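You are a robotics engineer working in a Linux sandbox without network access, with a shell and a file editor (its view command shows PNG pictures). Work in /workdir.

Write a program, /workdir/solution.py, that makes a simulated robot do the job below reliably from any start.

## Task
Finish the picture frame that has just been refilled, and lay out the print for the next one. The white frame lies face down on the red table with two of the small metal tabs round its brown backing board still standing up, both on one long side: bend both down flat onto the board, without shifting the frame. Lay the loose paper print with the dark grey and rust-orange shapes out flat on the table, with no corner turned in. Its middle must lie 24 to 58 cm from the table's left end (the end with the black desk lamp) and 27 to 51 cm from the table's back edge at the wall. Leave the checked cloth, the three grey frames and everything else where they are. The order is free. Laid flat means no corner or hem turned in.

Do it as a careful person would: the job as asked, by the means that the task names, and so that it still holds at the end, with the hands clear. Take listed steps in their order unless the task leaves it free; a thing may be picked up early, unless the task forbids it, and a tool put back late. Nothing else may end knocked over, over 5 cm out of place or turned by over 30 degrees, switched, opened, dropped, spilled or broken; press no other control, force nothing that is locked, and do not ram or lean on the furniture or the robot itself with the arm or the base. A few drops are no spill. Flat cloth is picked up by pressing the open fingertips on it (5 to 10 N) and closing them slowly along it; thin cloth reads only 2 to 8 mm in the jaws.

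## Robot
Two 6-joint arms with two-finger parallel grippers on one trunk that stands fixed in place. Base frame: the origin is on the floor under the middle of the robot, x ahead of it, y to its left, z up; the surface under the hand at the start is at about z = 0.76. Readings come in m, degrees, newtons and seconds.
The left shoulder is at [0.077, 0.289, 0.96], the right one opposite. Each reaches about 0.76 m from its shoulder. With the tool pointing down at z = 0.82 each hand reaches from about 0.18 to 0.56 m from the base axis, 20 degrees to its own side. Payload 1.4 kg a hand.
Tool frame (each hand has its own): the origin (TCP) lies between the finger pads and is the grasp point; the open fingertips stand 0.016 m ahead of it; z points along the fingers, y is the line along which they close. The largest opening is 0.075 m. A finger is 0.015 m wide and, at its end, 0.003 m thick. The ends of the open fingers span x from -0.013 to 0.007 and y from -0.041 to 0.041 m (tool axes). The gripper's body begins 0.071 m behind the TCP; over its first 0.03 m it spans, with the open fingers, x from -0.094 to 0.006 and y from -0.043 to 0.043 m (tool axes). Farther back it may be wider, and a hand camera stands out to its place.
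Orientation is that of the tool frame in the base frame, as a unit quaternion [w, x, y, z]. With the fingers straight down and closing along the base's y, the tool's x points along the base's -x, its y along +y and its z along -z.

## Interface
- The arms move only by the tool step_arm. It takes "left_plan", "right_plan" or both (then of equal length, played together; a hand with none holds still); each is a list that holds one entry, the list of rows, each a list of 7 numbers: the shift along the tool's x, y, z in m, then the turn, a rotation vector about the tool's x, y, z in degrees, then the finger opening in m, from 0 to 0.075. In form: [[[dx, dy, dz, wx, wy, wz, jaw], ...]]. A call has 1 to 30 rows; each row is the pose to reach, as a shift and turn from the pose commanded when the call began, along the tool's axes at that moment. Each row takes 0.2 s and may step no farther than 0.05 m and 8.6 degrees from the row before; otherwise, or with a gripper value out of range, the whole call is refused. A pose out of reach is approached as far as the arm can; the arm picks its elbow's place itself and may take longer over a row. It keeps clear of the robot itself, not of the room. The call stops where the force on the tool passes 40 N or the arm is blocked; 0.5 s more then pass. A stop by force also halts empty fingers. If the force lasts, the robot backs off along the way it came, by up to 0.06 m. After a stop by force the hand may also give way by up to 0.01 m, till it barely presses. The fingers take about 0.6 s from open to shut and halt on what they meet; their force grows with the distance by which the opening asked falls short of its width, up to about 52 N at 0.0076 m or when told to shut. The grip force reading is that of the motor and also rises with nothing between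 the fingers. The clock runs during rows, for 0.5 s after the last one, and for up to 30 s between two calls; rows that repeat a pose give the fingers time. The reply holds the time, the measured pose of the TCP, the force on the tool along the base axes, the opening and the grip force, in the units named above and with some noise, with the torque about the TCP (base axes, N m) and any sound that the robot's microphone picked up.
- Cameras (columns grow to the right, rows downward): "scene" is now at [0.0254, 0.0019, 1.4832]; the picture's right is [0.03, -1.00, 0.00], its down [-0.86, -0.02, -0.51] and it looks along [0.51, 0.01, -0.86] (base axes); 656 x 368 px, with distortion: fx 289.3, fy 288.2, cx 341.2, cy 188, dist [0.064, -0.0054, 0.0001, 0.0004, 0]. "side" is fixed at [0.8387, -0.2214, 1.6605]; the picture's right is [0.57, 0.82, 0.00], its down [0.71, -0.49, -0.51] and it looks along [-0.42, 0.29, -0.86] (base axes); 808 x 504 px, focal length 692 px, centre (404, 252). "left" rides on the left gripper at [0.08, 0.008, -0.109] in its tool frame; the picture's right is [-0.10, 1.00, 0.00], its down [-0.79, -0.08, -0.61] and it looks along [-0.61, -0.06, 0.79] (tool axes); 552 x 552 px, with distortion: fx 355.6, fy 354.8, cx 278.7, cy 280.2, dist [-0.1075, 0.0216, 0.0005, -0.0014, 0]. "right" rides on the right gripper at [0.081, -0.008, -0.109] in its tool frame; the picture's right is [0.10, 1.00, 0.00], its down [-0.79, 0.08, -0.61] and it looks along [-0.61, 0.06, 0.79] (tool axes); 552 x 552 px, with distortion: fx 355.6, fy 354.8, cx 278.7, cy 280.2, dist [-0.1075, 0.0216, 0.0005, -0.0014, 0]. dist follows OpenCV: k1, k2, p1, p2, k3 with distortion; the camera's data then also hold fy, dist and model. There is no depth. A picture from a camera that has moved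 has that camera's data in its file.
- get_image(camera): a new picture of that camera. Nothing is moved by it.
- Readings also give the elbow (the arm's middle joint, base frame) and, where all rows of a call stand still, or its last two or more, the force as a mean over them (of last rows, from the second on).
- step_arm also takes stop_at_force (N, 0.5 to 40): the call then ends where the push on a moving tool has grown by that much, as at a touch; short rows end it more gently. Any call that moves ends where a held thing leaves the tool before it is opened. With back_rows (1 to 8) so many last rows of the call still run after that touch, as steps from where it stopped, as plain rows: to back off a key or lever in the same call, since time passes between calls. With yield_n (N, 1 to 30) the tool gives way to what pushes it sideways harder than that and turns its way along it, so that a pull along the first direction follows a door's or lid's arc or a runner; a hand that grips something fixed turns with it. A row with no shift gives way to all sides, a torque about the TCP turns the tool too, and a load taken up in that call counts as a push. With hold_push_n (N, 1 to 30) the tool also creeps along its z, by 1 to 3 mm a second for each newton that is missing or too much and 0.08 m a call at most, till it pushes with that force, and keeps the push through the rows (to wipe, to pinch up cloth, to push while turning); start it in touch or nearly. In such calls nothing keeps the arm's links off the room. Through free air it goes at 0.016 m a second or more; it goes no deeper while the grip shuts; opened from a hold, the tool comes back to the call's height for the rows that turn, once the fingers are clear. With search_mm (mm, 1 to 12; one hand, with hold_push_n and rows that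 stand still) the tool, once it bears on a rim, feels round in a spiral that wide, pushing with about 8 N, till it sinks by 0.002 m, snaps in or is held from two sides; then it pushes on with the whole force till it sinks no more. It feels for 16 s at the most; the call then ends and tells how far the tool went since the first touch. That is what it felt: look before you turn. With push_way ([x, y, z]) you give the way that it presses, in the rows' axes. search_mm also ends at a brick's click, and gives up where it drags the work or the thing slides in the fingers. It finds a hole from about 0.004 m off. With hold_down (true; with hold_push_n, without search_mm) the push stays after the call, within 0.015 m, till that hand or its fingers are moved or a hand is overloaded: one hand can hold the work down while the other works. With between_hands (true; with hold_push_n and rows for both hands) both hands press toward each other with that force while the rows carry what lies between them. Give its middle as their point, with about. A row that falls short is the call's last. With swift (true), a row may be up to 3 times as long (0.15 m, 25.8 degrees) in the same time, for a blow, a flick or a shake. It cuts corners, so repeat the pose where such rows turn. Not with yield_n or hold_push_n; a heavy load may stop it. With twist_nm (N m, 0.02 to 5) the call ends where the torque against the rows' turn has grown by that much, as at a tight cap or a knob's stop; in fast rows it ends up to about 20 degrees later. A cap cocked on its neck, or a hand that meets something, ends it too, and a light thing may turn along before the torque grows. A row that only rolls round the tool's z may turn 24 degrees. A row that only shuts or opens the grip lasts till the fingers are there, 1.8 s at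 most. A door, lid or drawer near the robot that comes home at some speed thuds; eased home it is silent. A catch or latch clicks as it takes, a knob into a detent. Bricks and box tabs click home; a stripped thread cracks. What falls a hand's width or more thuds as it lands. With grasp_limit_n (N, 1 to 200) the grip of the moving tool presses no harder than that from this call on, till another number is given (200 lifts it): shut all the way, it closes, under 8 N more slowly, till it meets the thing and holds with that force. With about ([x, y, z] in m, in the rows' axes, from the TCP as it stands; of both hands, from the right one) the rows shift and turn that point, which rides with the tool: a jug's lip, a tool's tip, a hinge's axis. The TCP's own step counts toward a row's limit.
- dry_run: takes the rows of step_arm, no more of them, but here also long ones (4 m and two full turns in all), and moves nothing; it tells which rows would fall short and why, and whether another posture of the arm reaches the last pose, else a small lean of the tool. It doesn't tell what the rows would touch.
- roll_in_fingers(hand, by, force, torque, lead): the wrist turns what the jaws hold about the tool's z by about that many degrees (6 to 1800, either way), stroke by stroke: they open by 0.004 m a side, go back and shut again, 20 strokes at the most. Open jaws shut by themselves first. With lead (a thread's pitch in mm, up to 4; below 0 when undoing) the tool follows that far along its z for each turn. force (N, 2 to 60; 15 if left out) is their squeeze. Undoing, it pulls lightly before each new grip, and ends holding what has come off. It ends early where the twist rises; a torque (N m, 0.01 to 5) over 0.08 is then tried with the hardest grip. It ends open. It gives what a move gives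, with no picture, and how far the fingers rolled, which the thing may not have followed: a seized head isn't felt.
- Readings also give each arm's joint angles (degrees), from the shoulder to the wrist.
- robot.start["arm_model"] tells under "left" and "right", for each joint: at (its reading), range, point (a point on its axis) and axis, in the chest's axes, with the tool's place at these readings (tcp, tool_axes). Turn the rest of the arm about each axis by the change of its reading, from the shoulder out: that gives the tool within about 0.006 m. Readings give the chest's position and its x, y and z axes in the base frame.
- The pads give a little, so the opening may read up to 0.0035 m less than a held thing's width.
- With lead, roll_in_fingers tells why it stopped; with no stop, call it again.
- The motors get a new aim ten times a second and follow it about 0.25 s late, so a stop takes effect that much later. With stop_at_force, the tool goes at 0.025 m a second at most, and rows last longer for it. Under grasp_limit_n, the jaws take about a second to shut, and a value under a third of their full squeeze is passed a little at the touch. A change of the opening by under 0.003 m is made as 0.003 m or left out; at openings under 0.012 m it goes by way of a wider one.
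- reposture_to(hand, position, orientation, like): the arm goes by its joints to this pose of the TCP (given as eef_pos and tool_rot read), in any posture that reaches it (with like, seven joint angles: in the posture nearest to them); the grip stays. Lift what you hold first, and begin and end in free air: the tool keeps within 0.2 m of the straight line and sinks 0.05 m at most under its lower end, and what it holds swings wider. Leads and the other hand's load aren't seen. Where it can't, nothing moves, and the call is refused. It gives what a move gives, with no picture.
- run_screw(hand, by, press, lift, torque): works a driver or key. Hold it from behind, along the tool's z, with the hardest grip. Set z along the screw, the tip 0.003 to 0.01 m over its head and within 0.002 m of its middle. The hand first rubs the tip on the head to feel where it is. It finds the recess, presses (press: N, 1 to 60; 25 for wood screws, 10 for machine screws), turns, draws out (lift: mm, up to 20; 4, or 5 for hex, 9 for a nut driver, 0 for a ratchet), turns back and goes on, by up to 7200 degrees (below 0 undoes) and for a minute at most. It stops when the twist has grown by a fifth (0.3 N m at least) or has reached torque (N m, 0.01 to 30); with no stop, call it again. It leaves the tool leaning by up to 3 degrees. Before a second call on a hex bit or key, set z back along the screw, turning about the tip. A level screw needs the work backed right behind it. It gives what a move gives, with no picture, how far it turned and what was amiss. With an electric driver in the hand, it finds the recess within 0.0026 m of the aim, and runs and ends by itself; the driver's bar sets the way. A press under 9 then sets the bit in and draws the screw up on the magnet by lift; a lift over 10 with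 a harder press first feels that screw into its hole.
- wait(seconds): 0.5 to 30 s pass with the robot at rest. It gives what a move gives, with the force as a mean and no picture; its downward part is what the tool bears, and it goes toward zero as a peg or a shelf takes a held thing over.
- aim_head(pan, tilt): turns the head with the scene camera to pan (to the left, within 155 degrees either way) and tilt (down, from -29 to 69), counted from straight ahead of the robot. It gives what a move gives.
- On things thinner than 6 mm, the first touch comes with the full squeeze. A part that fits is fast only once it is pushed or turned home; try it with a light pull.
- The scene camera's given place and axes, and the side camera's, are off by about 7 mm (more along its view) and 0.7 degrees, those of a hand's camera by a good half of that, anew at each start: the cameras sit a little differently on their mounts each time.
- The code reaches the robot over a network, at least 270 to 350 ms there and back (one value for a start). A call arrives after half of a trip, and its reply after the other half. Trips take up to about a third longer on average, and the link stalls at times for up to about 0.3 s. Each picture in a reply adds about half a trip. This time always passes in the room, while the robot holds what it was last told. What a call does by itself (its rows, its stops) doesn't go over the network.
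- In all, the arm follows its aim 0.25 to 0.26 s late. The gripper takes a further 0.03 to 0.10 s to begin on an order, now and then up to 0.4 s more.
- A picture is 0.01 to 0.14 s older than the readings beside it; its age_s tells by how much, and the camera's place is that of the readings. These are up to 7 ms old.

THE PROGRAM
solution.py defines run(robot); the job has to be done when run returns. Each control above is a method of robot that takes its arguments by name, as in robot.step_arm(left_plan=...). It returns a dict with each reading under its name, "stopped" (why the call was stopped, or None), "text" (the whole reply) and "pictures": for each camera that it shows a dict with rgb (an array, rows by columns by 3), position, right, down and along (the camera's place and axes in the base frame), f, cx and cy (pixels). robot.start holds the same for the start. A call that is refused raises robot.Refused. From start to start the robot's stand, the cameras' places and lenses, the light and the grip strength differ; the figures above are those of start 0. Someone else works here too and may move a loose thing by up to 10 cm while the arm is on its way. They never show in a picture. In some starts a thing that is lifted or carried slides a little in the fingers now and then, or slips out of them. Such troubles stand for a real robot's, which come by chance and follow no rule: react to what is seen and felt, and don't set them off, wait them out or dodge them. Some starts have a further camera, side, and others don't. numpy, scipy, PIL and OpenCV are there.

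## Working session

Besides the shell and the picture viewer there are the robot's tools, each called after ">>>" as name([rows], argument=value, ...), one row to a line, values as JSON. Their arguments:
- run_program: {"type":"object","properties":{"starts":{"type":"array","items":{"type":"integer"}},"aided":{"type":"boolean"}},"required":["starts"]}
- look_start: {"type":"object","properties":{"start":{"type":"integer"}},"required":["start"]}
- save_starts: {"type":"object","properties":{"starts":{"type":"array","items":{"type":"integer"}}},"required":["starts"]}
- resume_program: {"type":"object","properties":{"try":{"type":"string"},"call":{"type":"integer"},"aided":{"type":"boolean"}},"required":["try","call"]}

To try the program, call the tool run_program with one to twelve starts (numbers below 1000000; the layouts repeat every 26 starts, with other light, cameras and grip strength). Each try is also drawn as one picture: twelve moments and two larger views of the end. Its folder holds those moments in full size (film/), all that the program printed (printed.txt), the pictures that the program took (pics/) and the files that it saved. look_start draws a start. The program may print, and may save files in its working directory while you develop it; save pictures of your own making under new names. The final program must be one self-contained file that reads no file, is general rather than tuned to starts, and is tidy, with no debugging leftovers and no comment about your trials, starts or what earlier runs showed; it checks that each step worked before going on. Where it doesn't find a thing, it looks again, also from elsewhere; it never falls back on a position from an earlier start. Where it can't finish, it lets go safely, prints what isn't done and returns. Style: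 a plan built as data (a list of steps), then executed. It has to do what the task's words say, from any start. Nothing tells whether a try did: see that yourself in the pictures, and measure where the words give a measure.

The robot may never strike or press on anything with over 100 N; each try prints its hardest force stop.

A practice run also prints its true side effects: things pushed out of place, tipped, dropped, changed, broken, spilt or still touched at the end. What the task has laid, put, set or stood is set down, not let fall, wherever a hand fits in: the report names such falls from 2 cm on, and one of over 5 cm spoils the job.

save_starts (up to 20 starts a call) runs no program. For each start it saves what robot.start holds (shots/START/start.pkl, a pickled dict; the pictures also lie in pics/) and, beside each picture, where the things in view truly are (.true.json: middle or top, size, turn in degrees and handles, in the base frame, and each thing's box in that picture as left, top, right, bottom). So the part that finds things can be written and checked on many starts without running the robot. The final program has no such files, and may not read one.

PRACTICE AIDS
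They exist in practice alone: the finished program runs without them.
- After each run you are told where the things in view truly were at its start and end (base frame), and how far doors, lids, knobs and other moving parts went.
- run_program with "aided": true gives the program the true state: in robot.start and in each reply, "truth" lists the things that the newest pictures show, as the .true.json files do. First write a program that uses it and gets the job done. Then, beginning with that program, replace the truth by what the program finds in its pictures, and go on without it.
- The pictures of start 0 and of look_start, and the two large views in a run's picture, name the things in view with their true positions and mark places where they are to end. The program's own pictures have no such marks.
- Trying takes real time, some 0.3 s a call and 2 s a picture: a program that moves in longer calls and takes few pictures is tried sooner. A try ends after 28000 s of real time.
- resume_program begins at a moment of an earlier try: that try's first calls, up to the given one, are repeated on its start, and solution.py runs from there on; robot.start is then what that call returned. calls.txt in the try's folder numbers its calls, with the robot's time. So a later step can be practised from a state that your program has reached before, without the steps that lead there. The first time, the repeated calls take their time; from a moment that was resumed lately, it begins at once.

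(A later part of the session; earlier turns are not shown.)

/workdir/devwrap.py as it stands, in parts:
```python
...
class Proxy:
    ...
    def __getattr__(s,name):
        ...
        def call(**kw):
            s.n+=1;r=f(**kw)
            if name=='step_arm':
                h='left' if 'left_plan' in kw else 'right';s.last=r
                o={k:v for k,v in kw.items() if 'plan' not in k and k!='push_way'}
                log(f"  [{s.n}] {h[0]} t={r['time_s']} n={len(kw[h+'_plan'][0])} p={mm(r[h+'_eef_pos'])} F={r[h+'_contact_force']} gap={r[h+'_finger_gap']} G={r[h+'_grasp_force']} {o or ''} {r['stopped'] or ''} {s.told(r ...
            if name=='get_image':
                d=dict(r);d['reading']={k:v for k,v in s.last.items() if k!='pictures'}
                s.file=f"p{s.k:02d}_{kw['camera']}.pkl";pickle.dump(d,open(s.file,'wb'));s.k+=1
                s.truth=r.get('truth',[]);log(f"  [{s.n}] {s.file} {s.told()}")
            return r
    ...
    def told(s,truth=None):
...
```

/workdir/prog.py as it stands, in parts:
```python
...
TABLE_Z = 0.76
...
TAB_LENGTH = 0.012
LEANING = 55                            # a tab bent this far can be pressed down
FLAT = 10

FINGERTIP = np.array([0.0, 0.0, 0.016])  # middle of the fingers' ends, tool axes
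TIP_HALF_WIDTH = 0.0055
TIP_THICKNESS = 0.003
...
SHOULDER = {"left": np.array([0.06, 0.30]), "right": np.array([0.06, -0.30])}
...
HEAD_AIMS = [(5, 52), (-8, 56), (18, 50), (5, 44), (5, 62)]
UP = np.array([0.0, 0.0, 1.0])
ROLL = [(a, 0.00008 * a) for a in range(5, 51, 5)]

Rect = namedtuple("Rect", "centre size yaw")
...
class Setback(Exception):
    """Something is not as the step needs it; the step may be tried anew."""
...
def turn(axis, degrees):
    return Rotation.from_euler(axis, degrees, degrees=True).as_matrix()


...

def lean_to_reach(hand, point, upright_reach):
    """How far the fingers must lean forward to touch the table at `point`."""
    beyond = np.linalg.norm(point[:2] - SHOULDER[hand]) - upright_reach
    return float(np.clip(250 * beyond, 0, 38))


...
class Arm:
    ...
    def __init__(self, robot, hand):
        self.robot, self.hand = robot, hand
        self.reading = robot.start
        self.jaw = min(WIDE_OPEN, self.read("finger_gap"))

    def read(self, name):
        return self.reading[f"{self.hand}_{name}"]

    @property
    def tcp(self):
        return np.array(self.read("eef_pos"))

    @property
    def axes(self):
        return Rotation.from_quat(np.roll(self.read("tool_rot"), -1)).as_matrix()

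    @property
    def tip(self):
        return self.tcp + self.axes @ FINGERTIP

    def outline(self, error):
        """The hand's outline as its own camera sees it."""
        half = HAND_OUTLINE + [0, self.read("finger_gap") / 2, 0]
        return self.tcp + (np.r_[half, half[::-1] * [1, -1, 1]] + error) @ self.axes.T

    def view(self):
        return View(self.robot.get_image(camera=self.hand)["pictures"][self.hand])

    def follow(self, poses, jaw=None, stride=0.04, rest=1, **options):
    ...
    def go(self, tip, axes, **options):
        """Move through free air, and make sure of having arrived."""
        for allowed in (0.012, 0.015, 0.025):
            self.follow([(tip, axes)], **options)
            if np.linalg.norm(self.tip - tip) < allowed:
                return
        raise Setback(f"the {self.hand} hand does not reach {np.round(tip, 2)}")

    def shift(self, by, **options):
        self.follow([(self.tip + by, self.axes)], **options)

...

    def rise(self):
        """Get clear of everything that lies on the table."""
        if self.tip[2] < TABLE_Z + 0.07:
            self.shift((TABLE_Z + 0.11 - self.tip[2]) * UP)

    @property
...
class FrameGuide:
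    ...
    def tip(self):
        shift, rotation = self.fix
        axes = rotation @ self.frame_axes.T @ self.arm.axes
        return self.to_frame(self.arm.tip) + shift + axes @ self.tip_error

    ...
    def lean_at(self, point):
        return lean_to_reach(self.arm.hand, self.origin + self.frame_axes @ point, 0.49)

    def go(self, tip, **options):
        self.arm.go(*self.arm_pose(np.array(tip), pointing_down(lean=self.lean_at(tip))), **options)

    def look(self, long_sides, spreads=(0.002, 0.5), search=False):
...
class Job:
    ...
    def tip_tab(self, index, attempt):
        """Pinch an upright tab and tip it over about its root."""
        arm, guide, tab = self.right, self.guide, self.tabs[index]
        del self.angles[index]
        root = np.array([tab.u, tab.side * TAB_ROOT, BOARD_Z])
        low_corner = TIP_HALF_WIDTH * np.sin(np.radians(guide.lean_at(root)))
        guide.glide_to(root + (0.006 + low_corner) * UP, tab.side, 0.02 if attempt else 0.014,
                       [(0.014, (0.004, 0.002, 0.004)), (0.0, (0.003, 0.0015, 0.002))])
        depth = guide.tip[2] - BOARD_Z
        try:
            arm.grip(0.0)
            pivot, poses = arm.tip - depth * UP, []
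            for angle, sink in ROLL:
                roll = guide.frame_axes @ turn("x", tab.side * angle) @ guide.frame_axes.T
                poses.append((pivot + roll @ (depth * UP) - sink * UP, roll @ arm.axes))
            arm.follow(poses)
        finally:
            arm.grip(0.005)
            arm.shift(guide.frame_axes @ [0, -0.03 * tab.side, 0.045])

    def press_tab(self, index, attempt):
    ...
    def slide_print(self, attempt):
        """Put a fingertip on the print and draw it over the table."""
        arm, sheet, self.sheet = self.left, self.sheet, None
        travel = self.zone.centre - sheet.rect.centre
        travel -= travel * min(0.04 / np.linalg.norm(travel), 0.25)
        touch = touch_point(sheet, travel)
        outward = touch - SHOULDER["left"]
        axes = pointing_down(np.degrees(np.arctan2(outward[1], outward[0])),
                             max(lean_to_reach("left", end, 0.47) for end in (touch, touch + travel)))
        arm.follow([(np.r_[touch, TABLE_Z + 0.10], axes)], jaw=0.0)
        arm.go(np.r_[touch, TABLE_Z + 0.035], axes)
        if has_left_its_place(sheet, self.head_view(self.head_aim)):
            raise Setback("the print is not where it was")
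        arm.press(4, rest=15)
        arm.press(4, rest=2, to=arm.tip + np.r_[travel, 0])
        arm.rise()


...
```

```bash
cd /workdir && cp prog.py prog_v1.py && python - <<'E'
s=open('prog.py').read()
def rep(a,b,n=1):
    global s
    assert s.count(a)==n,(a,s.count(a))
    s=s.replace(a,b)
rep('''UP = np.array([0.0, 0.0, 1.0])
ROLL = [(a, 0.00008 * a) for a in range(5, 51, 5)]
''','''UP = np.array([0.0, 0.0, 1.0])
''')
rep('''LEANING = 55                            # a tab bent this far can be pressed down
FLAT = 10
''','''LEANING = 55                            # a tab bent this far can be pressed down
FLAT = 10
ROLL = 50                               # how far the wrist rolls with a pinched tab
ROLL_SINK = 0.004                       # and how far it sinks, so as not to lift the frame
''')
rep('''def lean_to_reach(hand, point, upright_reach):
    """How far the fingers must lean forward to touch the table at `point`."""
    beyond = np.linalg.norm(point[:2] - SHOULDER[hand]) - upright_reach
    return float(np.clip(250 * beyond, 0, 38))
''','''def lean_to_reach(hand, point):
    """How far the fingers lean forward to work at `point` with the joints off their ends."""
    return float(np.interp(np.linalg.norm(point[:2] - SHOULDER[hand]), (0.38, 0.62), (0, 38)))
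''')
rep("lean_to_reach(self.arm.hand, self.origin + self.frame_axes @ point, 0.49)","lean_to_reach(self.arm.hand, self.origin + self.frame_axes @ point)")
rep('''max(lean_to_reach("left", end, 0.47) for end in (touch, touch + travel)))''','''max(lean_to_reach("left", end) for end in (touch, touch + travel)))''')
rep('''    def rise(self):
        """Get clear of everything that lies on the table."""
        if self.tip[2] < TABLE_Z + 0.07:
            self.shift((TABLE_Z + 0.11 - self.tip[2]) * UP)
''','''    @property
    def is_up(self):
        return self.tip[2] > TABLE_Z + 0.05

    def rise(self, aside=(0, 0)):
        """Get clear of all that lies on the table, drawing the arm in where it falls short."""
        for drawn_in in (0.0, 0.1, 0.2):
            if not self.is_up:
                inward = drawn_in * (SHOULDER[self.hand] - self.tip[:2])
                self.shift(np.r_[inward + aside, TABLE_Z + 0.08 - self.tip[2]])
        if not self.is_up:
            raise Setback(f"the {self.hand} hand does not come off the table")
''')
rep('''    def go(self, tip, **options):
        self.arm.go(''','''    def go(self, tip, **options):
        self.arm.rise()
        self.arm.go(''')
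rep('''            for angle, sink in ROLL:
                roll = guide.frame_axes @ turn("x", tab.side * angle) @ guide.frame_axes.T
                poses.append((pivot + roll @ (depth * UP) - sink * UP, roll @ arm.axes))
''','''            for share in np.linspace(0.1, 1, 10):
                roll = guide.frame_axes @ turn("x", tab.side * share * ROLL) @ guide.frame_axes.T
                poses.append((pivot + depth * roll @ UP - share * ROLL_SINK * UP, roll @ arm.axes))
''')
rep('''            arm.shift(guide.frame_axes @ [0, -0.03 * tab.side, 0.045])
''','''            arm.rise(aside=guide.frame_axes[:2, :2] @ [-0.015, -0.04 * tab.side])
''')
open('prog.py','w').write(s)
d=open('devwrap.py').read()
d=d.replace("{r['stopped'] or ''} {s.told(","{r['stopped'] or ''} {' '.join('!!'+l for l in r['text'].splitlines() if 'reach' in l or 'sound' in l or 'left the' in l)} {s.told(")
open('devwrap.py','w').write(d)
E
cat > solution.py <<'E'
import sys
sys.path.insert(0,'/workdir')
import devwrap
def run(robot): devwrap.run(robot)
E
```

```text
(no output)
```

>>> run_program(starts=[3,8,9,10,11,12], aided=true)

```text
start 3: the program ran to its end; ended at 128 s after 80 calls; force stops 0; side effects: none; picture: runs/018_start3/film.png
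truly, at the start (base frame, m): rust abstract print middle [0.711, 0.019, 0.761], its own corners [[0.567, 0.131, 0.761], [0.557, -0.079, 0.761], [0.854, -0.092, 0.761], [0.864, 0.118, 0.761]], 100% lying open; near left table part top [0.615, 0.32, 0.76], turned -90.0 degrees; white frame lower left tab middle [0.375, -0.234, 0.779], turned to 90.0 degrees (shut 0.0, open 92.0); white frame bottom tab middle [0.306, -0.34, 0.772], turned to -0.0 degrees (shut 0.0, open 92.0); white frame backing board middle [0.45, -0.34, 0.77], turned -90.0 degrees; white picture frame middle [0.45, -0.34, 0.768], turned -90.0 degrees; white frame lower right tab middle [0.375, -0.44, 0.772], turned to -0.0 degrees (shut 0.0, open 92.0); right table drawer middle [0.447, -0.183, 0.671], slid to 0.0 (shut 0.0, open 0.34); checked cloth middle [0.599, -0.132, 0.766], its own corners [[0.664, -0.178, 0.765], [0.681, -0.206, 0.763], [0.686, -0.2, 0.761], [0.602, -0.121, 0.77]], 26% lying open; white frame upper right tab middle [0.525, -0.44, 0.772], turned to -0.0 degrees (shut 0.0, open 92.0)
truly, at the end (base frame, m): rust abstract print middle [0.638, 0.273, 0.76], its own corners [[0.494, 0.384, 0.76], [0.486, 0.174, 0.76], [0.782, 0.162, 0.76], [0.791, 0.372, 0.761]], 100% lying open; near left table part top [0.615, 0.32, 0.76], turned -90.0 degrees; white frame lower left tab middle [0.377, -0.241, 0.772], turned to -0.0 degrees (shut 0.0, open 92.0); white frame bottom tab middle [0.307, -0.341, 0.772], turned to -0.0 degrees (shut 0.0, open 92.0); white frame lower right tab middle [0.376, -0.442, 0.772], turned to -0.0 degrees (shut 0.0, open 92.0); white frame backing board middle [0.452, -0.341, 0.77], turned -90.0 degrees; white picture frame middle [0.452, -0.342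, 0.768], turned -90.0 degrees; left table drawer middle [0.447, 0.39, 0.671], slid to 0.0 (shut 0.0, open 0.34); spray bottle middle [0.53, 0.65, 0.895], turned -80.0 degrees; dry-wipe marker middle [0.576, 0.546, 0.769], turned -108.0 degrees
truly, parts that move: white frame lower left tab turns from 0 (shut) to 92 (open) degrees: 90 at the start, -0 to 90 on the way, -0 at the end; white frame bottom tab turns from 0 (shut) to 92 (open) degrees: -0 at the start, -0 to -0 on the way, -0 at the end; white frame lower right tab turns from 0 (shut) to 92 (open) degrees: -0 at the start, -0 to -0 on the way, -0 at the end; right table drawer slides from 0 (shut) to 340 (open) mm: 0 at the start, 0 to 0 on the way, 0 at the end; white frame upper right tab turns from 0 (shut) to 92 (open) degrees: -0 at the start, -0 to -0 on the way, -0 at the end; left table drawer slides from 0 (shut) to 340 (open) mm: 0 at the start, 0 to 0 on the way, 0 at the end; spray bottle trigger turns from 0 (shut) to 20 (open) degrees: -0 at the start, -0 to -0 on the way, -0 at the end; white frame top tab turns from 0 (shut) to 92 (open) degrees: -0 at the start, -0 to -0 on the way, -0 at the end
Done.

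start 8: the program ran to its end; ended at 123 s after 77 calls; force stops 0; side effects: none; picture: runs/018_start8/film.png
truly, at the start (base frame, m): rust abstract print middle [0.661, -0.031, 0.761], its own corners [[0.517, 0.081, 0.761], [0.507, -0.129, 0.761], [0.804, -0.142, 0.761], [0.814, 0.068, 0.761]], 100% lying open; near left table part top [0.565, 0.27, 0.76], turned -90.0 degrees; white frame bottom tab middle [0.256, -0.39, 0.772], turned to -0.0 degrees (shut 0.0, open 92.0); white frame backing board middle [0.4, -0.39, 0.77], turned -90.0 degrees; white picture frame middle [0.4, -0.39, 0.768], turned -90.0 degrees; right table drawer middle [0.397, -0.233, 0.671], slid to 0.0 (shut 0.0, open 0.34); checked cloth middle [0.549, -0.182, 0.766], its own corners [[0.614, -0.228, 0.765], [0.631, -0.256, 0.763], [0.636, -0.25, 0.761], [0.552, -0.171, 0.77]], 26% lying open; white frame hanger ring middle [0.517, -0.39, 0.773], turned to -0.0 degrees (shut 0.0, open 165.0)
truly, at the end (base frame, m): rust abstract print middle [0.581, 0.224, 0.76], its own corners [[0.436, 0.333, 0.76], [0.429, 0.124, 0.76], [0.726, 0.114, 0.76], [0.733, 0.324, 0.761]], 100% lying open; near left table part top [0.565, 0.27, 0.76], turned -90.0 degrees; white frame upper left tab middle [0.473, -0.301, 0.772], turned to -0.0 degrees (shut 0.0, open 92.0); white frame lower left tab middle [0.323, -0.304, 0.772], turned to -0.0 degrees (shut 0.0, open 92.0); white frame bottom tab middle [0.256, -0.406, 0.772], turned to -0.0 degrees (shut 0.0, open 92.0); white frame lower right tab middle [0.327, -0.505, 0.772], turned to -0.0 degrees (shut 0.0, open 92.0); white frame backing board middle [0.4, -0.402, 0.77], turned -89.0 degrees; white frame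 pane middle [0.4, -0.402, 0.768], turned -89.0 degrees; white picture frame middle [0.4, -0.403, 0.768], turned -89.0 degrees; white frame upper right tab middle [0.477, -0.502, 0.772], turned to -0.0 degrees (shut 0.0, open 92.0); spray bottle middle [0.48, 0.6, 0.895], turned -80.0 degrees; white frame hanger ring middle [0.517, -0.399, 0.773], turned to -0.0 degrees (shut 0.0, open 165.0); dry-wipe marker middle [0.526, 0.496, 0.769], turned -108.0 degrees; marker cap middle [0.575, 0.48, 0.769], turned -108.0 degrees; right table drawer middle [0.397, -0.233, 0.671], slid to 0.0 (shut 0.0, open 0.34)
truly, parts that move: white frame bottom tab turns from 0 (shut) to 92 (open) degrees: -0 at the start, -0 to -0 on the way, -0 at the end; right table drawer slides from 0 (shut) to 340 (open) mm: 0 at the start, 0 to 0 on the way, 0 at the end; white frame hanger ring turns from 0 (shut) to 165 (open) degrees: -0 at the start, -0 to -0 on the way, -0 at the end; spray bottle trigger turns from 0 (shut) to 20 (open) degrees: -0 at the start, -0 to -0 on the way, -0 at the end; white frame upper right tab turns from 0 (shut) to 92 (open) degrees: -0 at the start, -0 to -0 on the way, -0 at the end; white frame lower left tab turns from 0 (shut) to 92 (open) degrees: 90 at the start, -0 to 90 on the way, -0 at the end; white frame lower right tab turns from 0 (shut) to 92 (open) degrees: -0 at the start, -0 to -0 on the way, -0 at the end; white frame top tab turns from 0 (shut) to 92 (open) degrees: -0 at the start, -0 to -0 on the way, -0 at the end
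Done.

start 9: the program ran to its end; ended at 200 s after 127 calls; force stops 0; side effects: frame white was pushed out of place; picture: runs/018_start9/film.png
truly, at the start (base frame, m): rust abstract print middle [0.711, 0.019, 0.761], its own corners [[0.567, 0.131, 0.761], [0.557, -0.079, 0.761], [0.854, -0.092, 0.761], [0.864, 0.118, 0.761]], 100% lying open; near left table part top [0.615, 0.32, 0.76], turned -90.0 degrees; white frame lower left tab middle [0.375, -0.234, 0.779], turned to 90.0 degrees (shut 0.0, open 92.0); white frame bottom tab middle [0.306, -0.34, 0.772], turned to -0.0 degrees (shut 0.0, open 92.0); white frame backing board middle [0.45, -0.34, 0.77], turned -90.0 degrees; white frame pane middle [0.45, -0.34, 0.768], turned -90.0 degrees; white picture frame middle [0.45, -0.34, 0.768], turned -90.0 degrees; white frame lower right tab middle [0.375, -0.44, 0.772], turned to -0.0 degrees (shut 0.0, open 92.0); right table drawer middle [0.447, -0.183, 0.671], slid to 0.0 (shut 0.0, open 0.34); white frame upper right tab middle [0.525, -0.44, 0.772], turned to -0.0 degrees (shut 0.0, open 92.0); checked cloth middle [0.599, -0.132, 0.766], its own corners [[0.664, -0.178, 0.765], [0.681, -0.206, 0.763], [0.686, -0.2, 0.761], [0.602, -0.121, 0.77]], 26% lying open
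truly, at the end (base frame, m): rust abstract print middle [0.627, 0.265, 0.76], its own corners [[0.477, 0.367, 0.76], [0.48, 0.157, 0.76], [0.777, 0.163, 0.76], [0.774, 0.373, 0.761]], 100% lying open; near left table part top [0.615, 0.32, 0.76], turned -90.0 degrees; white frame lower left tab middle [0.455, -0.209, 0.772], turned to -0.0 degrees (shut 0.0, open 92.0); white frame bottom tab middle [0.366, -0.292, 0.772], turned to -0.0 degrees (shut 0.0, open 92.0); white frame backing board middle [0.505, -0.323, 0.77], turned -102.0 degrees; white picture frame middle [0.507, -0.322, 0.768], turned -102.0 degrees; left table drawer middle [0.447, 0.39, 0.671], slid to 0.0 (shut 0.0, open 0.34); spray bottle middle [0.53, 0.65, 0.895], turned -80.0 degrees; dry-wipe marker middle [0.576, 0.546, 0.769], turned -108.0 degrees
truly, parts that move: white frame lower left tab turns from 0 (shut) to 92 (open) degrees: 90 at the start, -0 to 90 on the way, -0 at the end; white frame bottom tab turns from 0 (shut) to 92 (open) degrees: -0 at the start, -0 to -0 on the way, -0 at the end; white frame lower right tab turns from 0 (shut) to 92 (open) degrees: -0 at the start, -0 to -0 on the way, -0 at the end; right table drawer slides from 0 (shut) to 340 (open) mm: 0 at the start, 0 to 0 on the way, 0 at the end; white frame upper right tab turns from 0 (shut) to 92 (open) degrees: -0 at the start, -0 to -0 on the way, -0 at the end; left table drawer slides from 0 (shut) to 340 (open) mm: 0 at the start, 0 to 0 on the way, 0 at the end; spray bottle trigger turns from 0 (shut) to 20 (open) degrees: -0 at the start, -0 to -0 on the way, -0 at the end; white frame top tab turns from 0 (shut) to 92 (open) degrees: -0 at the start, -0 to -0 on the way, -0 at the end
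Not done: press the far tab flat

start 10: the program ran to its end; ended at 113 s after 73 calls; force stops 0; side effects: none; picture: runs/018_start10/film.png
truly, at the start (base frame, m): rust abstract print middle [0.611, -0.031, 0.761], its own corners [[0.467, 0.081, 0.761], [0.457, -0.129, 0.761], [0.754, -0.142, 0.761], [0.764, 0.068, 0.761]], 100% lying open; near left table part top [0.515, 0.27, 0.76], turned -90.0 degrees; white frame upper left tab middle [0.425, -0.284, 0.779], turned to 90.0 degrees (shut 0.0, open 92.0); white frame bottom tab middle [0.206, -0.39, 0.772], turned to -0.0 degrees (shut 0.0, open 92.0); white frame backing board middle [0.35, -0.39, 0.77], turned -90.0 degrees; white frame pane middle [0.35, -0.39, 0.768], turned -90.0 degrees; white picture frame middle [0.35, -0.39, 0.768], turned -90.0 degrees; white frame lower right tab middle [0.275, -0.49, 0.772], turned to -0.0 degrees (shut 0.0, open 92.0); checked cloth middle [0.499, -0.182, 0.766], its own corners [[0.564, -0.228, 0.765], [0.581, -0.256, 0.763], [0.586, -0.25, 0.761], [0.502, -0.171, 0.77]], 26% lying open; white frame upper right tab middle [0.425, -0.49, 0.772], turned to -0.0 degrees (shut 0.0, open 92.0)
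truly, at the end (base frame, m): rust abstract print middle [0.532, 0.232, 0.76], its own corners [[0.395, 0.352, 0.76], [0.373, 0.144, 0.76], [0.668, 0.112, 0.76], [0.69, 0.321, 0.761]], 100% lying open; near left table part top [0.515, 0.27, 0.76], turned -90.0 degrees; white frame upper left tab middle [0.431, -0.288, 0.772], turned to -0.0 degrees (shut 0.0, open 92.0); white frame lower left tab middle [0.281, -0.284, 0.772], turned to -0.0 degrees (shut 0.0, open 92.0); white frame lower right tab middle [0.276, -0.484, 0.772], turned to -0.0 degrees (shut 0.0, open 92.0); white frame bottom tab middle [0.209, -0.382, 0.772], turned to -0.0 degrees (shut 0.0, open 92.0); white frame backing board middle [0.354, -0.386, 0.77], turned -91.0 degrees; white frame pane middle [0.354, -0.386, 0.768], turned -91.0 degrees; white picture frame middle [0.354, -0.386, 0.768], turned -92.0 degrees; white frame upper right tab middle [0.426, -0.488, 0.772], turned to -0.0 degrees (shut 0.0, open 92.0); spray bottle middle [0.43, 0.6, 0.895], turned -80.0 degrees; dry-wipe marker middle [0.476, 0.496, 0.769], turned -108.0 degrees; marker cap middle [0.525, 0.48, 0.769], turned -108.0 degrees; tumbler middle [0.58, 0.51, 0.806], turned -90.0 degrees; checked cloth middle [0.499, -0.182, 0.766], its own corners [[0.564, -0.228, 0.765], [0.581, -0.256, 0.763], [0.586, -0.25, 0.761], [0.502, -0.171, 0.77]], 26% lying open
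truly, parts that move: white frame upper left tab turns from 0 (shut) to 92 (open) degrees: 90 at the start, -0 to 90 on the way, -0 at the end; white frame bottom tab turns from 0 (shut) to 92 (open) degrees: -0 at the start, -0 to -0 on the way, -0 at the end; white frame lower right tab turns from 0 (shut) to 92 (open) degrees: -0 at the start, -0 to -0 on the way, -0 at the end; white frame upper right tab turns from 0 (shut) to 92 (open) degrees: -0 at the start, -0 to -0 on the way, -0 at the end; spray bottle trigger turns from 0 (shut) to 20 (open) degrees: -0 at the start, -0 to -0 on the way, -0 at the end; white frame lower left tab turns from 0 (shut) to 92 (open) degrees: 90 at the start, -0 to 90 on the way, -0 at the end; white frame top tab turns from 0 (shut) to 92 (open) degrees: -0 at the start, -0 to -0 on the way, -0 at the end; white frame hanger ring turns from 0 (shut) to 165 (open) degrees: -0 at the start, -0 to -0 on the way, -0 at the end
Done.

start 11: the program ran to its end; ended at 115 s after 73 calls; force stops 0; side effects: none; picture: runs/018_start11/film.png
truly, at the start (base frame, m): rust abstract print middle [0.661, -0.031, 0.761], its own corners [[0.517, 0.081, 0.761], [0.507, -0.129, 0.761], [0.804, -0.142, 0.761], [0.814, 0.068, 0.761]], 100% lying open; near left table part top [0.565, 0.27, 0.76], turned -90.0 degrees; white frame bottom tab middle [0.256, -0.39, 0.772], turned to -0.0 degrees (shut 0.0, open 92.0); white frame backing board middle [0.4, -0.39, 0.77], turned -90.0 degrees; white frame pane middle [0.4, -0.39, 0.768], turned -90.0 degrees; white picture frame middle [0.4, -0.39, 0.768], turned -90.0 degrees; white frame lower right tab middle [0.325, -0.49, 0.772], turned to -0.0 degrees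 (shut 0.0, open 92.0); white frame hanger ring middle [0.517, -0.39, 0.773], turned to -0.0 degrees (shut 0.0, open 165.0); white frame upper right tab middle [0.475, -0.49, 0.772], turned to -0.0 degrees (shut 0.0, open 92.0); right table drawer middle [0.397, -0.233, 0.671], slid to 0.0 (shut 0.0, open 0.34); checked cloth middle [0.549, -0.182, 0.766], its own corners [[0.614, -0.228, 0.765], [0.631, -0.256, 0.763], [0.636, -0.25, 0.761], [0.552, -0.171, 0.77]], 26% lying open
truly, at the end (base frame, m): rust abstract print middle [0.559, 0.194, 0.76], its own corners [[0.439, 0.33, 0.76], [0.39, 0.126, 0.76], [0.679, 0.057, 0.76], [0.727, 0.262, 0.761]], 100% lying open; near left table part top [0.565, 0.27, 0.76], turned -90.0 degrees; white frame upper left tab middle [0.475, -0.294, 0.772], turned to -0.0 degrees (shut 0.0, open 92.0); white frame lower left tab middle [0.325, -0.294, 0.772], turned to -0.0 degrees (shut 0.0, open 92.0); white frame bottom tab middle [0.255, -0.395, 0.772], turned to -0.0 degrees (shut 0.0, open 92.0); white frame lower right tab middle [0.325, -0.495, 0.772], turned to -0.0 degrees (shut 0.0, open 92.0); white frame backing board middle [0.4, -0.394, 0.77], turned -90.0 degrees; white frame pane middle [0.4, -0.394, 0.768], turned -90.0 degrees; white picture frame middle [0.4, -0.395, 0.768], turned -90.0 degrees; white frame upper right tab middle [0.475, -0.495, 0.772], turned to -0.0 degrees (shut 0.0, open 92.0); spray bottle middle [0.48, 0.6, 0.895], turned -80.0 degrees; white frame hanger ring middle [0.517, -0.394, 0.773], turned to -0.0 degrees (shut 0.0, open 165.0); dry-wipe marker middle [0.526, 0.496, 0.769], turned -108.0 degrees; marker cap middle [0.575, 0.48, 0.769], turned -108.0 degrees; right table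 drawer middle [0.397, -0.233, 0.671], slid to 0.0 (shut 0.0, open 0.34)
truly, parts that move: white frame bottom tab turns from 0 (shut) to 92 (open) degrees: -0 at the start, -0 to -0 on the way, -0 at the end; white frame lower right tab turns from 0 (shut) to 92 (open) degrees: -0 at the start, -0 to -0 on the way, -0 at the end; white frame hanger ring turns from 0 (shut) to 165 (open) degrees: -0 at the start, -0 to -0 on the way, -0 at the end; white frame upper right tab turns from 0 (shut) to 92 (open) degrees: -0 at the start, -0 to -0 on the way, -0 at the end; right table drawer slides from 0 (shut) to 340 (open) mm: 0 at the start, 0 to 0 on the way, 0 at the end; spray bottle trigger turns from 0 (shut) to 20 (open) degrees: -0 at the start, -0 to -0 on the way, -0 at the end; white frame lower left tab turns from 0 (shut) to 92 (open) degrees: 90 at the start, -0 to 90 on the way, -0 at the end; white frame top tab turns from 0 (shut) to 92 (open) degrees: -0 at the start, -0 to -0 on the way, -0 at the end
Done.

start 12: the program ran to its end; ended at 112 s after 70 calls; force stops 0; side effects: none; picture: runs/018_start12/film.png
truly, at the start (base frame, m): rust abstract print middle [0.711, 0.019, 0.761], its own corners [[0.567, 0.131, 0.761], [0.557, -0.079, 0.761], [0.854, -0.092, 0.761], [0.864, 0.118, 0.761]], 100% lying open; near left table part top [0.615, 0.32, 0.76], turned -90.0 degrees; white frame lower left tab middle [0.375, -0.234, 0.779], turned to 90.0 degrees (shut 0.0, open 92.0); white frame bottom tab middle [0.306, -0.34, 0.772], turned to -0.0 degrees (shut 0.0, open 92.0); white frame backing board middle [0.45, -0.34, 0.77], turned -90.0 degrees; white frame pane middle [0.45, -0.34, 0.768], turned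 -90.0 degrees; white picture frame middle [0.45, -0.34, 0.768], turned -90.0 degrees; right table drawer middle [0.447, -0.183, 0.671], slid to 0.0 (shut 0.0, open 0.34); white frame lower right tab middle [0.375, -0.44, 0.772], turned to -0.0 degrees (shut 0.0, open 92.0); checked cloth middle [0.599, -0.132, 0.766], its own corners [[0.664, -0.178, 0.765], [0.681, -0.206, 0.763], [0.686, -0.2, 0.761], [0.602, -0.121, 0.77]], 26% lying open; white frame upper right tab middle [0.525, -0.44, 0.772], turned to -0.0 degrees (shut 0.0, open 92.0)
truly, at the end (base frame, m): rust abstract print middle [0.635, 0.284, 0.76], its own corners [[0.488, 0.39, 0.76], [0.485, 0.18, 0.76], [0.782, 0.177, 0.76], [0.785, 0.387, 0.761]], 100% lying open; near left table part top [0.615, 0.32, 0.76], turned -90.0 degrees; white frame lower left tab middle [0.378, -0.242, 0.772], turned to -0.0 degrees (shut 0.0, open 92.0); white frame lower right tab middle [0.376, -0.442, 0.772], turned to -0.0 degrees (shut 0.0, open 92.0); white frame bottom tab middle [0.308, -0.341, 0.772], turned to -0.0 degrees (shut 0.0, open 92.0); white frame backing board middle [0.452, -0.342, 0.77], turned -91.0 degrees; white frame pane middle [0.452, -0.342, 0.768], turned -91.0 degrees; white picture frame middle [0.452, -0.343, 0.768], turned -91.0 degrees; left table drawer middle [0.447, 0.39, 0.671], slid to 0.0 (shut 0.0, open 0.34); spray bottle middle [0.53, 0.65, 0.895], turned -80.0 degrees; dry-wipe marker middle [0.576, 0.546, 0.769], turned -108.0 degrees
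truly, parts that move: white frame lower left tab turns from 0 (shut) to 92 (open) degrees: 90 at the start, -0 to 90 on the way, -0 at the end; white frame bottom tab turns from 0 (shut) to 92 (open) degrees: -0 at the start, -0 to -0 on the way, -0 at the end; right table drawer slides from 0 (shut) to 340 (open) mm: 0 at the start, 0 to 0 on the way, 0 at the end; white frame lower right tab turns from 0 (shut) to 92 (open) degrees: -0 at the start, -0 to -0 on the way, -0 at the end; white frame upper right tab turns from 0 (shut) to 92 (open) degrees: -0 at the start, -0 to -0 on the way, -0 at the end; left table drawer slides from 0 (shut) to 340 (open) mm: 0 at the start, 0 to 0 on the way, 0 at the end; spray bottle trigger turns from 0 (shut) to 20 (open) degrees: -0 at the start, -0 to -0 on the way, -0 at the end; white frame hanger ring turns from 0 (shut) to 165 (open) degrees: -0 at the start, -0 to -0 on the way, -0 at the end
Done.
```

```bash
cd /workdir && python fr.py 018; grep -h '!!' runs/018*/log.txt | cut -c1-300
```

```text
018_start3 
   tip_t 4x(-77.1 106.1 1.8) F1.3 roll(1,-1,0) [l=40.8,u=90.0 seen 41] 
   press 2x(-76.3 97.5 11.9) F18.6 press(1,0,0) [l=-0.0,u=90.0 seen 1] 
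   tip_t 4x(72.4 106.0 2.4) shut(1,-1,0) F3.5 roll(2,-2,0) [l=-0.0,u=41.5 seen 42] 
   press 5x(73.0 96.3 11.3) F15.1 [l=-0.0,u=-0.0 seen 3] 
   slide F4.0 F8.4 pr=[0.638, 0.273] seen[0.6376, 0.274 ] 
   Done.
018_start8 
   tip_t 4x(-76.7 106.6 1.8) shut(0,-1,0) F3.5 roll(1,-5,1) rel(1,-6,1) [l=42.6,u=90.0 seen 45] 
   press 2x(-79.5 98.1 9.6) F18.8 [l=-0.0,u=90.0 seen 3] 
   tip_t 3x(75.7 106.5 4.3) shut(1,-7,1) F3.8 roll(1,-12,1) rel(0,-13,1) [u=43.4 seen 44] 
   press 5x(74.5 96.2 12.2) F17.3 [u=-0.0 seen 3] 
   slide F3.8 F8.8 pr=[0.581, 0.224] seen[0.5949, 0.222 ] 
   Done.
018_start9 
   tip_t 5x(-75.3 106.2 2.8) shut(0,-1,0) F3.8 roll(2,7,-2) [l=42.2,u=90.0 seen 44] 
   press 3x(-77.1 98.0 11.8) F18.5 [l=-0.0,u=90.0 seen 1] 
   tip_t 3x(76.1 107.8 4.4) shut(2,8,-2) F3.3 roll(9,17,-6) rel(8,16,-6) [l=-0.0,u=49.5 seen 55] 
   press 3x(72.9 100.0 12.2) F15.8 press(20,17,-8) [l=-0.0,u=49.5 seen 55] 
   press (16,12,-9) [l=-0.0,u=49.4 seen 50] 
   press 3x(73.5 98.8 13.2) F20.9 press(27,12,-11) [l=-0.0,u=49.4 seen 50] 
   press 3x(72.3 99.1 13.1) F16.9 press(43,15,-11) [l=-0.0,u=49.3 seen 50] 
   press 4x(74.2 98.0 12.8) F15.5 press(57,18,-12) [l=-0.0,u=49.3 seen 50] 
   slide F4.3 F8.2 pr=[0.627, 0.265] seen[0.6427, 0.2567] 
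   Not done: press the far tab flat
018_start10 
   tip_t 3x(-76.3 107.3 2.3) F2.5 roll(2,4,-1) [l=43.4,u=90.0 seen 45] 
   press 3x(-77.8 97.1 12.0) F20.2 [l=-0.0,u=90.0 seen 3] 
   tip_t 3x(74.7 106.3 2.4) shut(2,3,-1) F2.3 roll(4,4,-2) [u=45.2 seen 47] 
   press 3x(73.4 98.1 12.8) F16.5 [u=-0.0 seen 3] 
   slide F4.6 F9.6 cl=[0.499, -0.182] pr=[0.532, 0.232] seen[0.5338, 0.2383] 
   Done.
018_start11 
   tip_t 4x(-74.6 106.1 1.4) shut(0,-1,0) F3.4 rel(0,-2,0) [l=41.9,u=90.0 seen 45] 
   press 2x(-78.7 98.1 11.8) F17.6 [l=-0.0,u=90.0 seen 3] 
   tip_t 3x(76.2 105.5 3.1) shut(0,-3,0) F2.4 roll(0,-4,0) rel(0,-5,0) [u=39.7 seen 42] 
   press 3x(73.7 96.4 11.7) F16.7 [u=-0.0 seen 5] 
   slide F4.4 F8.9 pr=[0.559, 0.194] seen[0.5618, 0.1972] 
   Done.
018_start12 
   tip_t 3x(-75.7 106.6 1.7) shut(0,-1,0) F3.0 roll(1,-1,0) [l=41.5,u=90.0 seen 42] 
   press 2x(-79.4 97.4 8.7) F19.0 [l=-0.0,u=90.0 seen 1] 
   tip_t 3x(75.8 106.1 4.1) shut(1,-2,0) F3.9 roll(2,-3,-1) [l=-0.0,u=42.0 seen 44] 
   press 2x(70.7 97.5 10.6) F14.5 [l=-0.0,u=2.4 seen 1] 
   slide F5.1 F7.6 pr=[0.635, 0.284] seen[0.6287, 0.2913] 
   Done.
```

```bash
cd /workdir && sed -e 's/cl=\[[^]]*\]//; s/pr=\[[^]]*\],1.0//' runs/018_start9/log.txt | grep -v 'pkl\|standing' | sed -n '14,100p' | cut -c1-170
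```

```text
view_frame (np.float64(-0.07524999999999996),)
  [13] r t=19.1 n=3 p=(375.9 -334.1 873.5) F=[4.0, -0.8, -0.9] gap=0.0 G=35.7     fr=[0.45, -0.34],-90.0 l=90.0  u=90.0
       tip=(-75.4 10.1 79.9) shift=(13.6 -7.4 4.3) turn=[-0.3  4.9  2.3] te=(-5.1 -1.2 6.0)
       tab_angle -> 90
tip_tab (0, 0)
  [15] r t=21.6 n=5 p=(355.3 -233.4 840.4) F=[-4.1, -0.6, 0.8] gap=0.0139 G=0.1     fr=[0.45, -0.34],-90.0 l=90.0  u=90.0
       tip=(-95.1 101.7 47.8) shift=(14.1 -16.3 5.2) turn=[-1.9  4.5  2.3] te=(-5.1 -1.2 6.0)
  [17] r t=24.1 n=5 p=(366.2 -229.2 807.3) F=[-2.8, -1.2, 0.9] gap=0.0139 G=0.0     fr=[0.45, -0.34],-90.0 l=90.0 
       tip=(-83.5 104.0 14.7) shift=(15.0 -18.0 5.2) turn=[-1.8  4.4  2.1] te=(-5.1 -1.2 6.0)
  [19] r t=27.1 n=8 p=(366.5 -223.5 808.1) F=[-4.7, 0.1, 1.4] gap=0.0139 G=0.0     fr=[0.45, -0.34],-90.0 l=90.0 
       tip=(-83.7 111.0 15.4) shift=(14.5 -16.7 5.1) turn=[-1.8  4.3  2.3] te=(-5.1 -1.2 6.0)
  [21] r t=30.1 n=8 p=(368.4 -226.2 808.7) F=[-3.0, -0.5, 0.6] gap=0.0139 G=0.0     fr=[0.45, -0.34],-90.0 l=90.0 
       tip=(-81.6 108.6 16.1) shift=(14.6 -16.4 5.2) turn=[-1.9  4.3  2.3] te=(-5.1 -1.2 6.0)
  [23] r t=32.3 n=4 p=(374.7 -228.9 795.6) F=[-3.2, 0.0, 1.0] gap=0.0139 G=0.0     fr=[0.45, -0.34],-90.0 l=90.0 
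       tip=(-75.3 106.2 2.8) shift=(14.6 -16.1 5.0) turn=[-1.8  4.2  2.3] te=(-5.1 -1.2 6.0)
  [25] r t=34.6 n=3 p=(375.3 -229.1 795.3) F=[-2.8, -1.1, 0.5] gap=0.0 G=47.4     fr=[0.45, -0.341],-90.0 l=90.0 
  [26] r t=37.6 n=11 p=(375.4 -247.4 785.6) F=[-4.8, 2.3, 3.8] gap=0.0 G=48.0     fr=[0.452, -0.333],-92.0 l=42.3 
  [27] r t=39.3 n=3 p=(377.3 -247.3 785.1) F=[-1.7, 1.4, 2.8] gap=0.006 G=0.1     fr=[0.452, -0.333],-92.0 l=42.2 
  [28] r t=40.7 n=3 p=(360.7 -285.5 843.8) F=[-2.0, 2.7, -1.0] gap=0.006 G=0.1     fr=[0.452, -0.333],-92.0 l=42.2 
view_frame (np.float64(-0.07524999999999996),)
  [29] r t=43.4 n=9 p=(374.1 -329.2 871.2) F=[0.4, -0.1, -1.2] gap=0.0 G=39.0     fr=[0.452, -0.333],-92.0 l=42.2 
       tip=(-79.3 3.8 77.7) shift=(11.7 -19.0 4.5) turn=[-0.6  4.8  4.4] te=(-5.1 -1.2 6.0)
       tab_angle -> 43.911538915517184
press_tab (0, 0)
  [31] r t=45.8 n=5 p=(360.3 -229.7 852.7) F=[-2.0, 0.9, 0.7] gap=0.0 G=38.3     fr=[0.452, -0.333],-92.0 l=42.2  u=90.0
       tip=(-95.8 94.5 60.0) shift=(8.2 -27.1 5.0) turn=[-2.1  4.5  4.6] te=(-5.1 -1.2 6.0)
  [33] r t=48.7 n=7 p=(375.8 -227.6 803.7) F=[-3.6, 0.2, 0.5] gap=0.0 G=38.5     fr=[0.452, -0.333],-92.0 l=42.2 
       tip=(-80.4 97.2 11.0) shift=(8.3 -26.4 5.0) turn=[-2.1  4.5  4.6] te=(-5.1 -1.2 6.0)
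  [35] r t=51.7 n=8 p=(379.5 -226.9 804.7) F=[-2.6, -0.1, 1.1] gap=0.0 G=38.8     fr=[0.452, -0.333],-92.0 l=42.2 
       tip=(-77.1 98.0 11.8) shift=(7.9 -26.3 4.9) turn=[-2.   4.4  4.6] te=(-5.1 -1.2 6.0)
  [37] r t=55.8 n=13 p=(383.5 -228.9 785.9) F=[-3.3, 0.4, 18.5] gap=0.0 G=38.5 {'hold_push_n': 18}    fr=[0.452, -0.333],-92.0 l=-0.0 
  [38] r t=57.2 n=3 p=(379.2 -230.6 823.0) F=[-4.0, -0.9, -1.9] gap=0.0 G=38.2     fr=[0.452, -0.333],-92.0 l=-0.0 
  [39] r t=58.7 n=3 p=(351.1 -236.3 857.3) F=[4.0, 1.2, -0.7] gap=0.0 G=38.7     fr=[0.452, -0.333],-92.0 l=-0.0 
view_frame (np.float64(-0.07524999999999996),)
  [40] r t=60.5 n=5 p=(380.0 -318.7 876.7) F=[-3.0, 1.0, -0.1] gap=0.0 G=38.6     fr=[0.452, -0.333],-92.0 l=-0.0 
       tip=(-73.7 14.0 83.9) shift=(11.2 -19.1 5.1) turn=[-0.8  4.7  4.6] te=(-5.1 -1.2 6.0)
       tab_angle -> 1.1308172000749117
view_frame (np.float64(0.07475000000000008),)
  [42] r t=63.2 n=6 p=(523.9 -323.3 872.4) F=[-1.9, -0.1, 1.2] gap=0.0 G=38.4     fr=[0.452, -0.333],-92.0 l=-0.0  u=90.0
       tip=(73.9 13.5 74.2) shift=(8.7 -14.5 -3.2) turn=[-1.2  5.1  4.1] te=(-5.1 -1.2 6.0)
       tab_angle -> 90
tip_tab (1, 0)
  [44] r t=65.6 n=5 p=(500.7 -225.5 842.9) F=[-3.9, -0.3, 1.0] gap=0.0139 G=0.1     fr=[0.452, -0.333],-92.0 l=-0.0  u=90.0
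       tip=(50.5 105.3 43.3) shift=(8.5 -20.5 -4.6) turn=[-2.5  5.   4.4] te=(-5.1 -1.2 6.0)
  [46] r t=68.0 n=5 p=(516.9 -223.1 814.2) F=[-5.2, -0.9, -1.3] gap=0.0139 G=0.0     fr=[0.452, -0.333],-92.0 l=-0.0 
       tip=(66.8 108.8 14.7) shift=(8.6 -19.4 -4.4) turn=[-2.5  4.9  4.4] te=(-5.1 -1.2 6.0)
  [48] r t=70.3 n=4 p=(526.3 -225.1 803.8) F=[-4.2, 0.1, 1.1] gap=0.0139 G=0.1     fr=[0.452, -0.333],-92.0 l=-0.0  u=90.0
       tip=(76.1 107.8 4.4) shift=(8.5 -18.3 -4.3) turn=[-2.4  5.   4.4] te=(-5.1 -1.2 6.0)
  [50] r t=72.5 n=3 p=(526.4 -225.5 803.8) F=[-4.2, -0.7, 0.6] gap=0.0 G=46.6     fr=[0.452, -0.332],-92.0 l=-0.0  u=90.0
  [51] r t=75.6 n=11 p=(530.2 -245.7 796.8) F=[-6.4, -0.1, 3.3] gap=0.0 G=46.6     fr=[0.459, -0.323],-96.0 l=-0.0  u=49.5
  [52] r t=77.0 n=3 p=(530.0 -245.7 794.1) F=[-4.0, 1.8, 1.6] gap=0.006 G=0.0     fr=[0.459, -0.323],-96.0 l=-0.0  u=49.5
  [53] r t=78.6 n=3 p=(510.9 -285.1 836.0) F=[6.0, -3.5, -2.7] gap=0.006 G=0.1     fr=[0.458, -0.324],-96.0 l=-0.0  u=49.5
view_frame (np.float64(0.07475000000000008),)
  [54] r t=81.2 n=9 p=(523.8 -324.5 878.7) F=[0.3, -0.6, -2.3] gap=0.0 G=38.8     fr=[0.458, -0.324],-96.0 l=-0.0  u=49.5
       tip=(68.0 7.2 79.0) shift=(2.8 -20.3 -4.6) turn=[-1.3  5.1  7.2] te=(-5.1 -1.2 6.0)
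       tab_angle -> 55
press_tab (1, 0)
  [56] r t=83.6 n=5 p=(509.2 -227.1 864.5) F=[-4.9, 0.1, 0.4] gap=0.0 G=38.4     fr=[0.458, -0.324],-96.0 l=-0.0  u=49.5
       tip=(52.0 97.8 62.8) shift=(1.1 -26.1 -6.9) turn=[-2.6  5.4  7.6] te=(-5.1 -1.2 6.0)
  [58] r t=86.5 n=7 p=(529.8 -225.2 815.1) F=[-5.6, -0.2, 1.1] gap=0.0 G=38.3     fr=[0.458, -0.324],-96.0 l=-0.0  u=49.5
       tip=(72.3 101.9 14.4) shift=(0.8 -23.8 -5.8) turn=[-2.5  5.4  7.7] te=(-5.1 -1.2 6.0)
  [60] r t=89.5 n=8 p=(530.5 -227.4 812.8) F=[-5.8, -0.3, 0.8] gap=0.0 G=38.4     fr=[0.458, -0.324],-96.0 l=-0.0  u=49.5
       tip=(72.9 100.0 12.2) shift=(0.8 -23.5 -5.7) turn=[-2.5  5.4  7.7] te=(-5.1 -1.2 6.0)
  [62] r t=93.5 n=13 p=(546.0 -225.2 792.5) F=[-2.6, 0.7, 15.8] gap=0.0 G=38.9 {'hold_push_n': 18}    fr=[0.47, -0.323],-98.0 l=-0.0  u=49.5
  [63] r t=94.9 n=3 p=(531.7 -228.0 803.4) F=[-1.5, -0.5, -2.1] gap=0.0 G=37.7     fr=[0.47, -0.323],-98.0 l=-0.0  u=49.5
  [64] r t=96.4 n=3 p=(488.1 -234.8 859.5) F=[0.6, -0.7, 0.0] gap=0.0 G=38.8     fr=[0.47, -0.323],-98.0 l=-0.0  u=49.5
view_frame (np.float64(0.07475000000000008),)
  [65] r t=98.2 n=5 p=(531.1 -321.9 887.7) F=[-5.7, 0.9, -0.3] gap=0.0 G=38.8     fr=[0.47, -0.323],-98.0 l=-0.0  u=49.5
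       tip=(63.9 12.6 88.9) shift=(-9.0 -16.8 -4.1) turn=[-1.6  5.1  9.7] te=(-5.1 -1.2 6.0)
       tab_angle -> 55
press_tab (1, 1)
  [67] r t=100.7 n=5 p=(520.2 -221.9 844.0) F=[-5.6, 0.1, 1.1] gap=0.0199 G=0.1     fr=[0.47, -0.323],-98.0 l=-0.0  u=49.5
       tip=(49.7 103.8 41.8) shift=(-11.6 -25.3 -7.0) turn=[-2.6  5.6 10. ] te=(-5.1 -1.2 6.0)
  [69] r t=103.1 n=5 p=(538.1 -218.4 821.1) F=[-5.1, -1.4, 1.0] gap=0.0199 G=0.1     fr=[0.47, -0.323],-98.0 l=-0.0  u=49.5
       tip=(67.0 108.6 18.9) shift=(-12.3 -24.1 -6.9) turn=[-2.4  5.6 10. ] te=(-5.1 -1.2 6.0)
  [71] r t=105.4 n=4 p=(546.1 -218.8 805.5) F=[-5.3, -0.6, 0.0] gap=0.0199 G=0.1     fr=[0.47, -0.323],-98.0 l=-0.0  u=49.5
       tip=(74.4 110.8 3.2) shift=(-12.8 -21.4 -7.0) turn=[-2.3  5.7 10.1] te=(-5.1 -1.2 6.0)
  [73] r t=108.4 n=8 p=(546.4 -224.3 805.6) F=[-5.2, -1.2, 0.8] gap=0.0199 G=0.1     fr=[0.47, -0.323],-98.0 l=-0.0  u=49.5
       tip=(74.7 105.4 3.6) shift=(-12.8 -21.3 -6.7) turn=[-2.3  5.8 10.1] te=(-5.1 -1.2 6.0)
  [75] r t=110.6 n=3 p=(546.6 -224.5 805.7) F=[-5.7, -0.4, -0.2] gap=0.0 G=39.0     fr=[0.47, -0.323],-98.0 l=-0.0  u=49.5
  [76] r t=113.7 n=11 p=(548.4 -242.5 796.2) F=[-5.7, 1.4, 2.5] gap=0.0 G=38.5     fr=[0.47, -0.323],-98.0 l=-0.0  u=49.4
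  [77] r t=115.1 n=3 p=(549.6 -240.7 799.1) F=[-2.9, 1.0, 1.3] gap=0.006 G=0.1     fr=[0.47, -0.323],-98.0 l=-0.0  u=49.4
  [78] r t=116.8 n=3 p=(529.9 -282.4 832.4) F=[-5.4, 2.9, -0.8] gap=0.006 G=0.1     fr=[0.466, -0.328],-99.0 l=-0.0  u=49.4
view_frame (np.float64(0.07475000000000008),)
  [79] r t=119.6 n=10 p=(546.7 -321.9 882.6) F=[0.3, -0.7, -0.7] gap=0.0 G=38.3     fr=[0.466, -0.328],-99.0 l=-0.0  u=49.4
       tip=(81.7 19.1 82.2) shift=(-6.8 -10.3 -5.5) turn=[-1.6  5.1 10.7] te=(-5.1 -1.2 6.0)
       tab_angle -> 50.24268964797542
```

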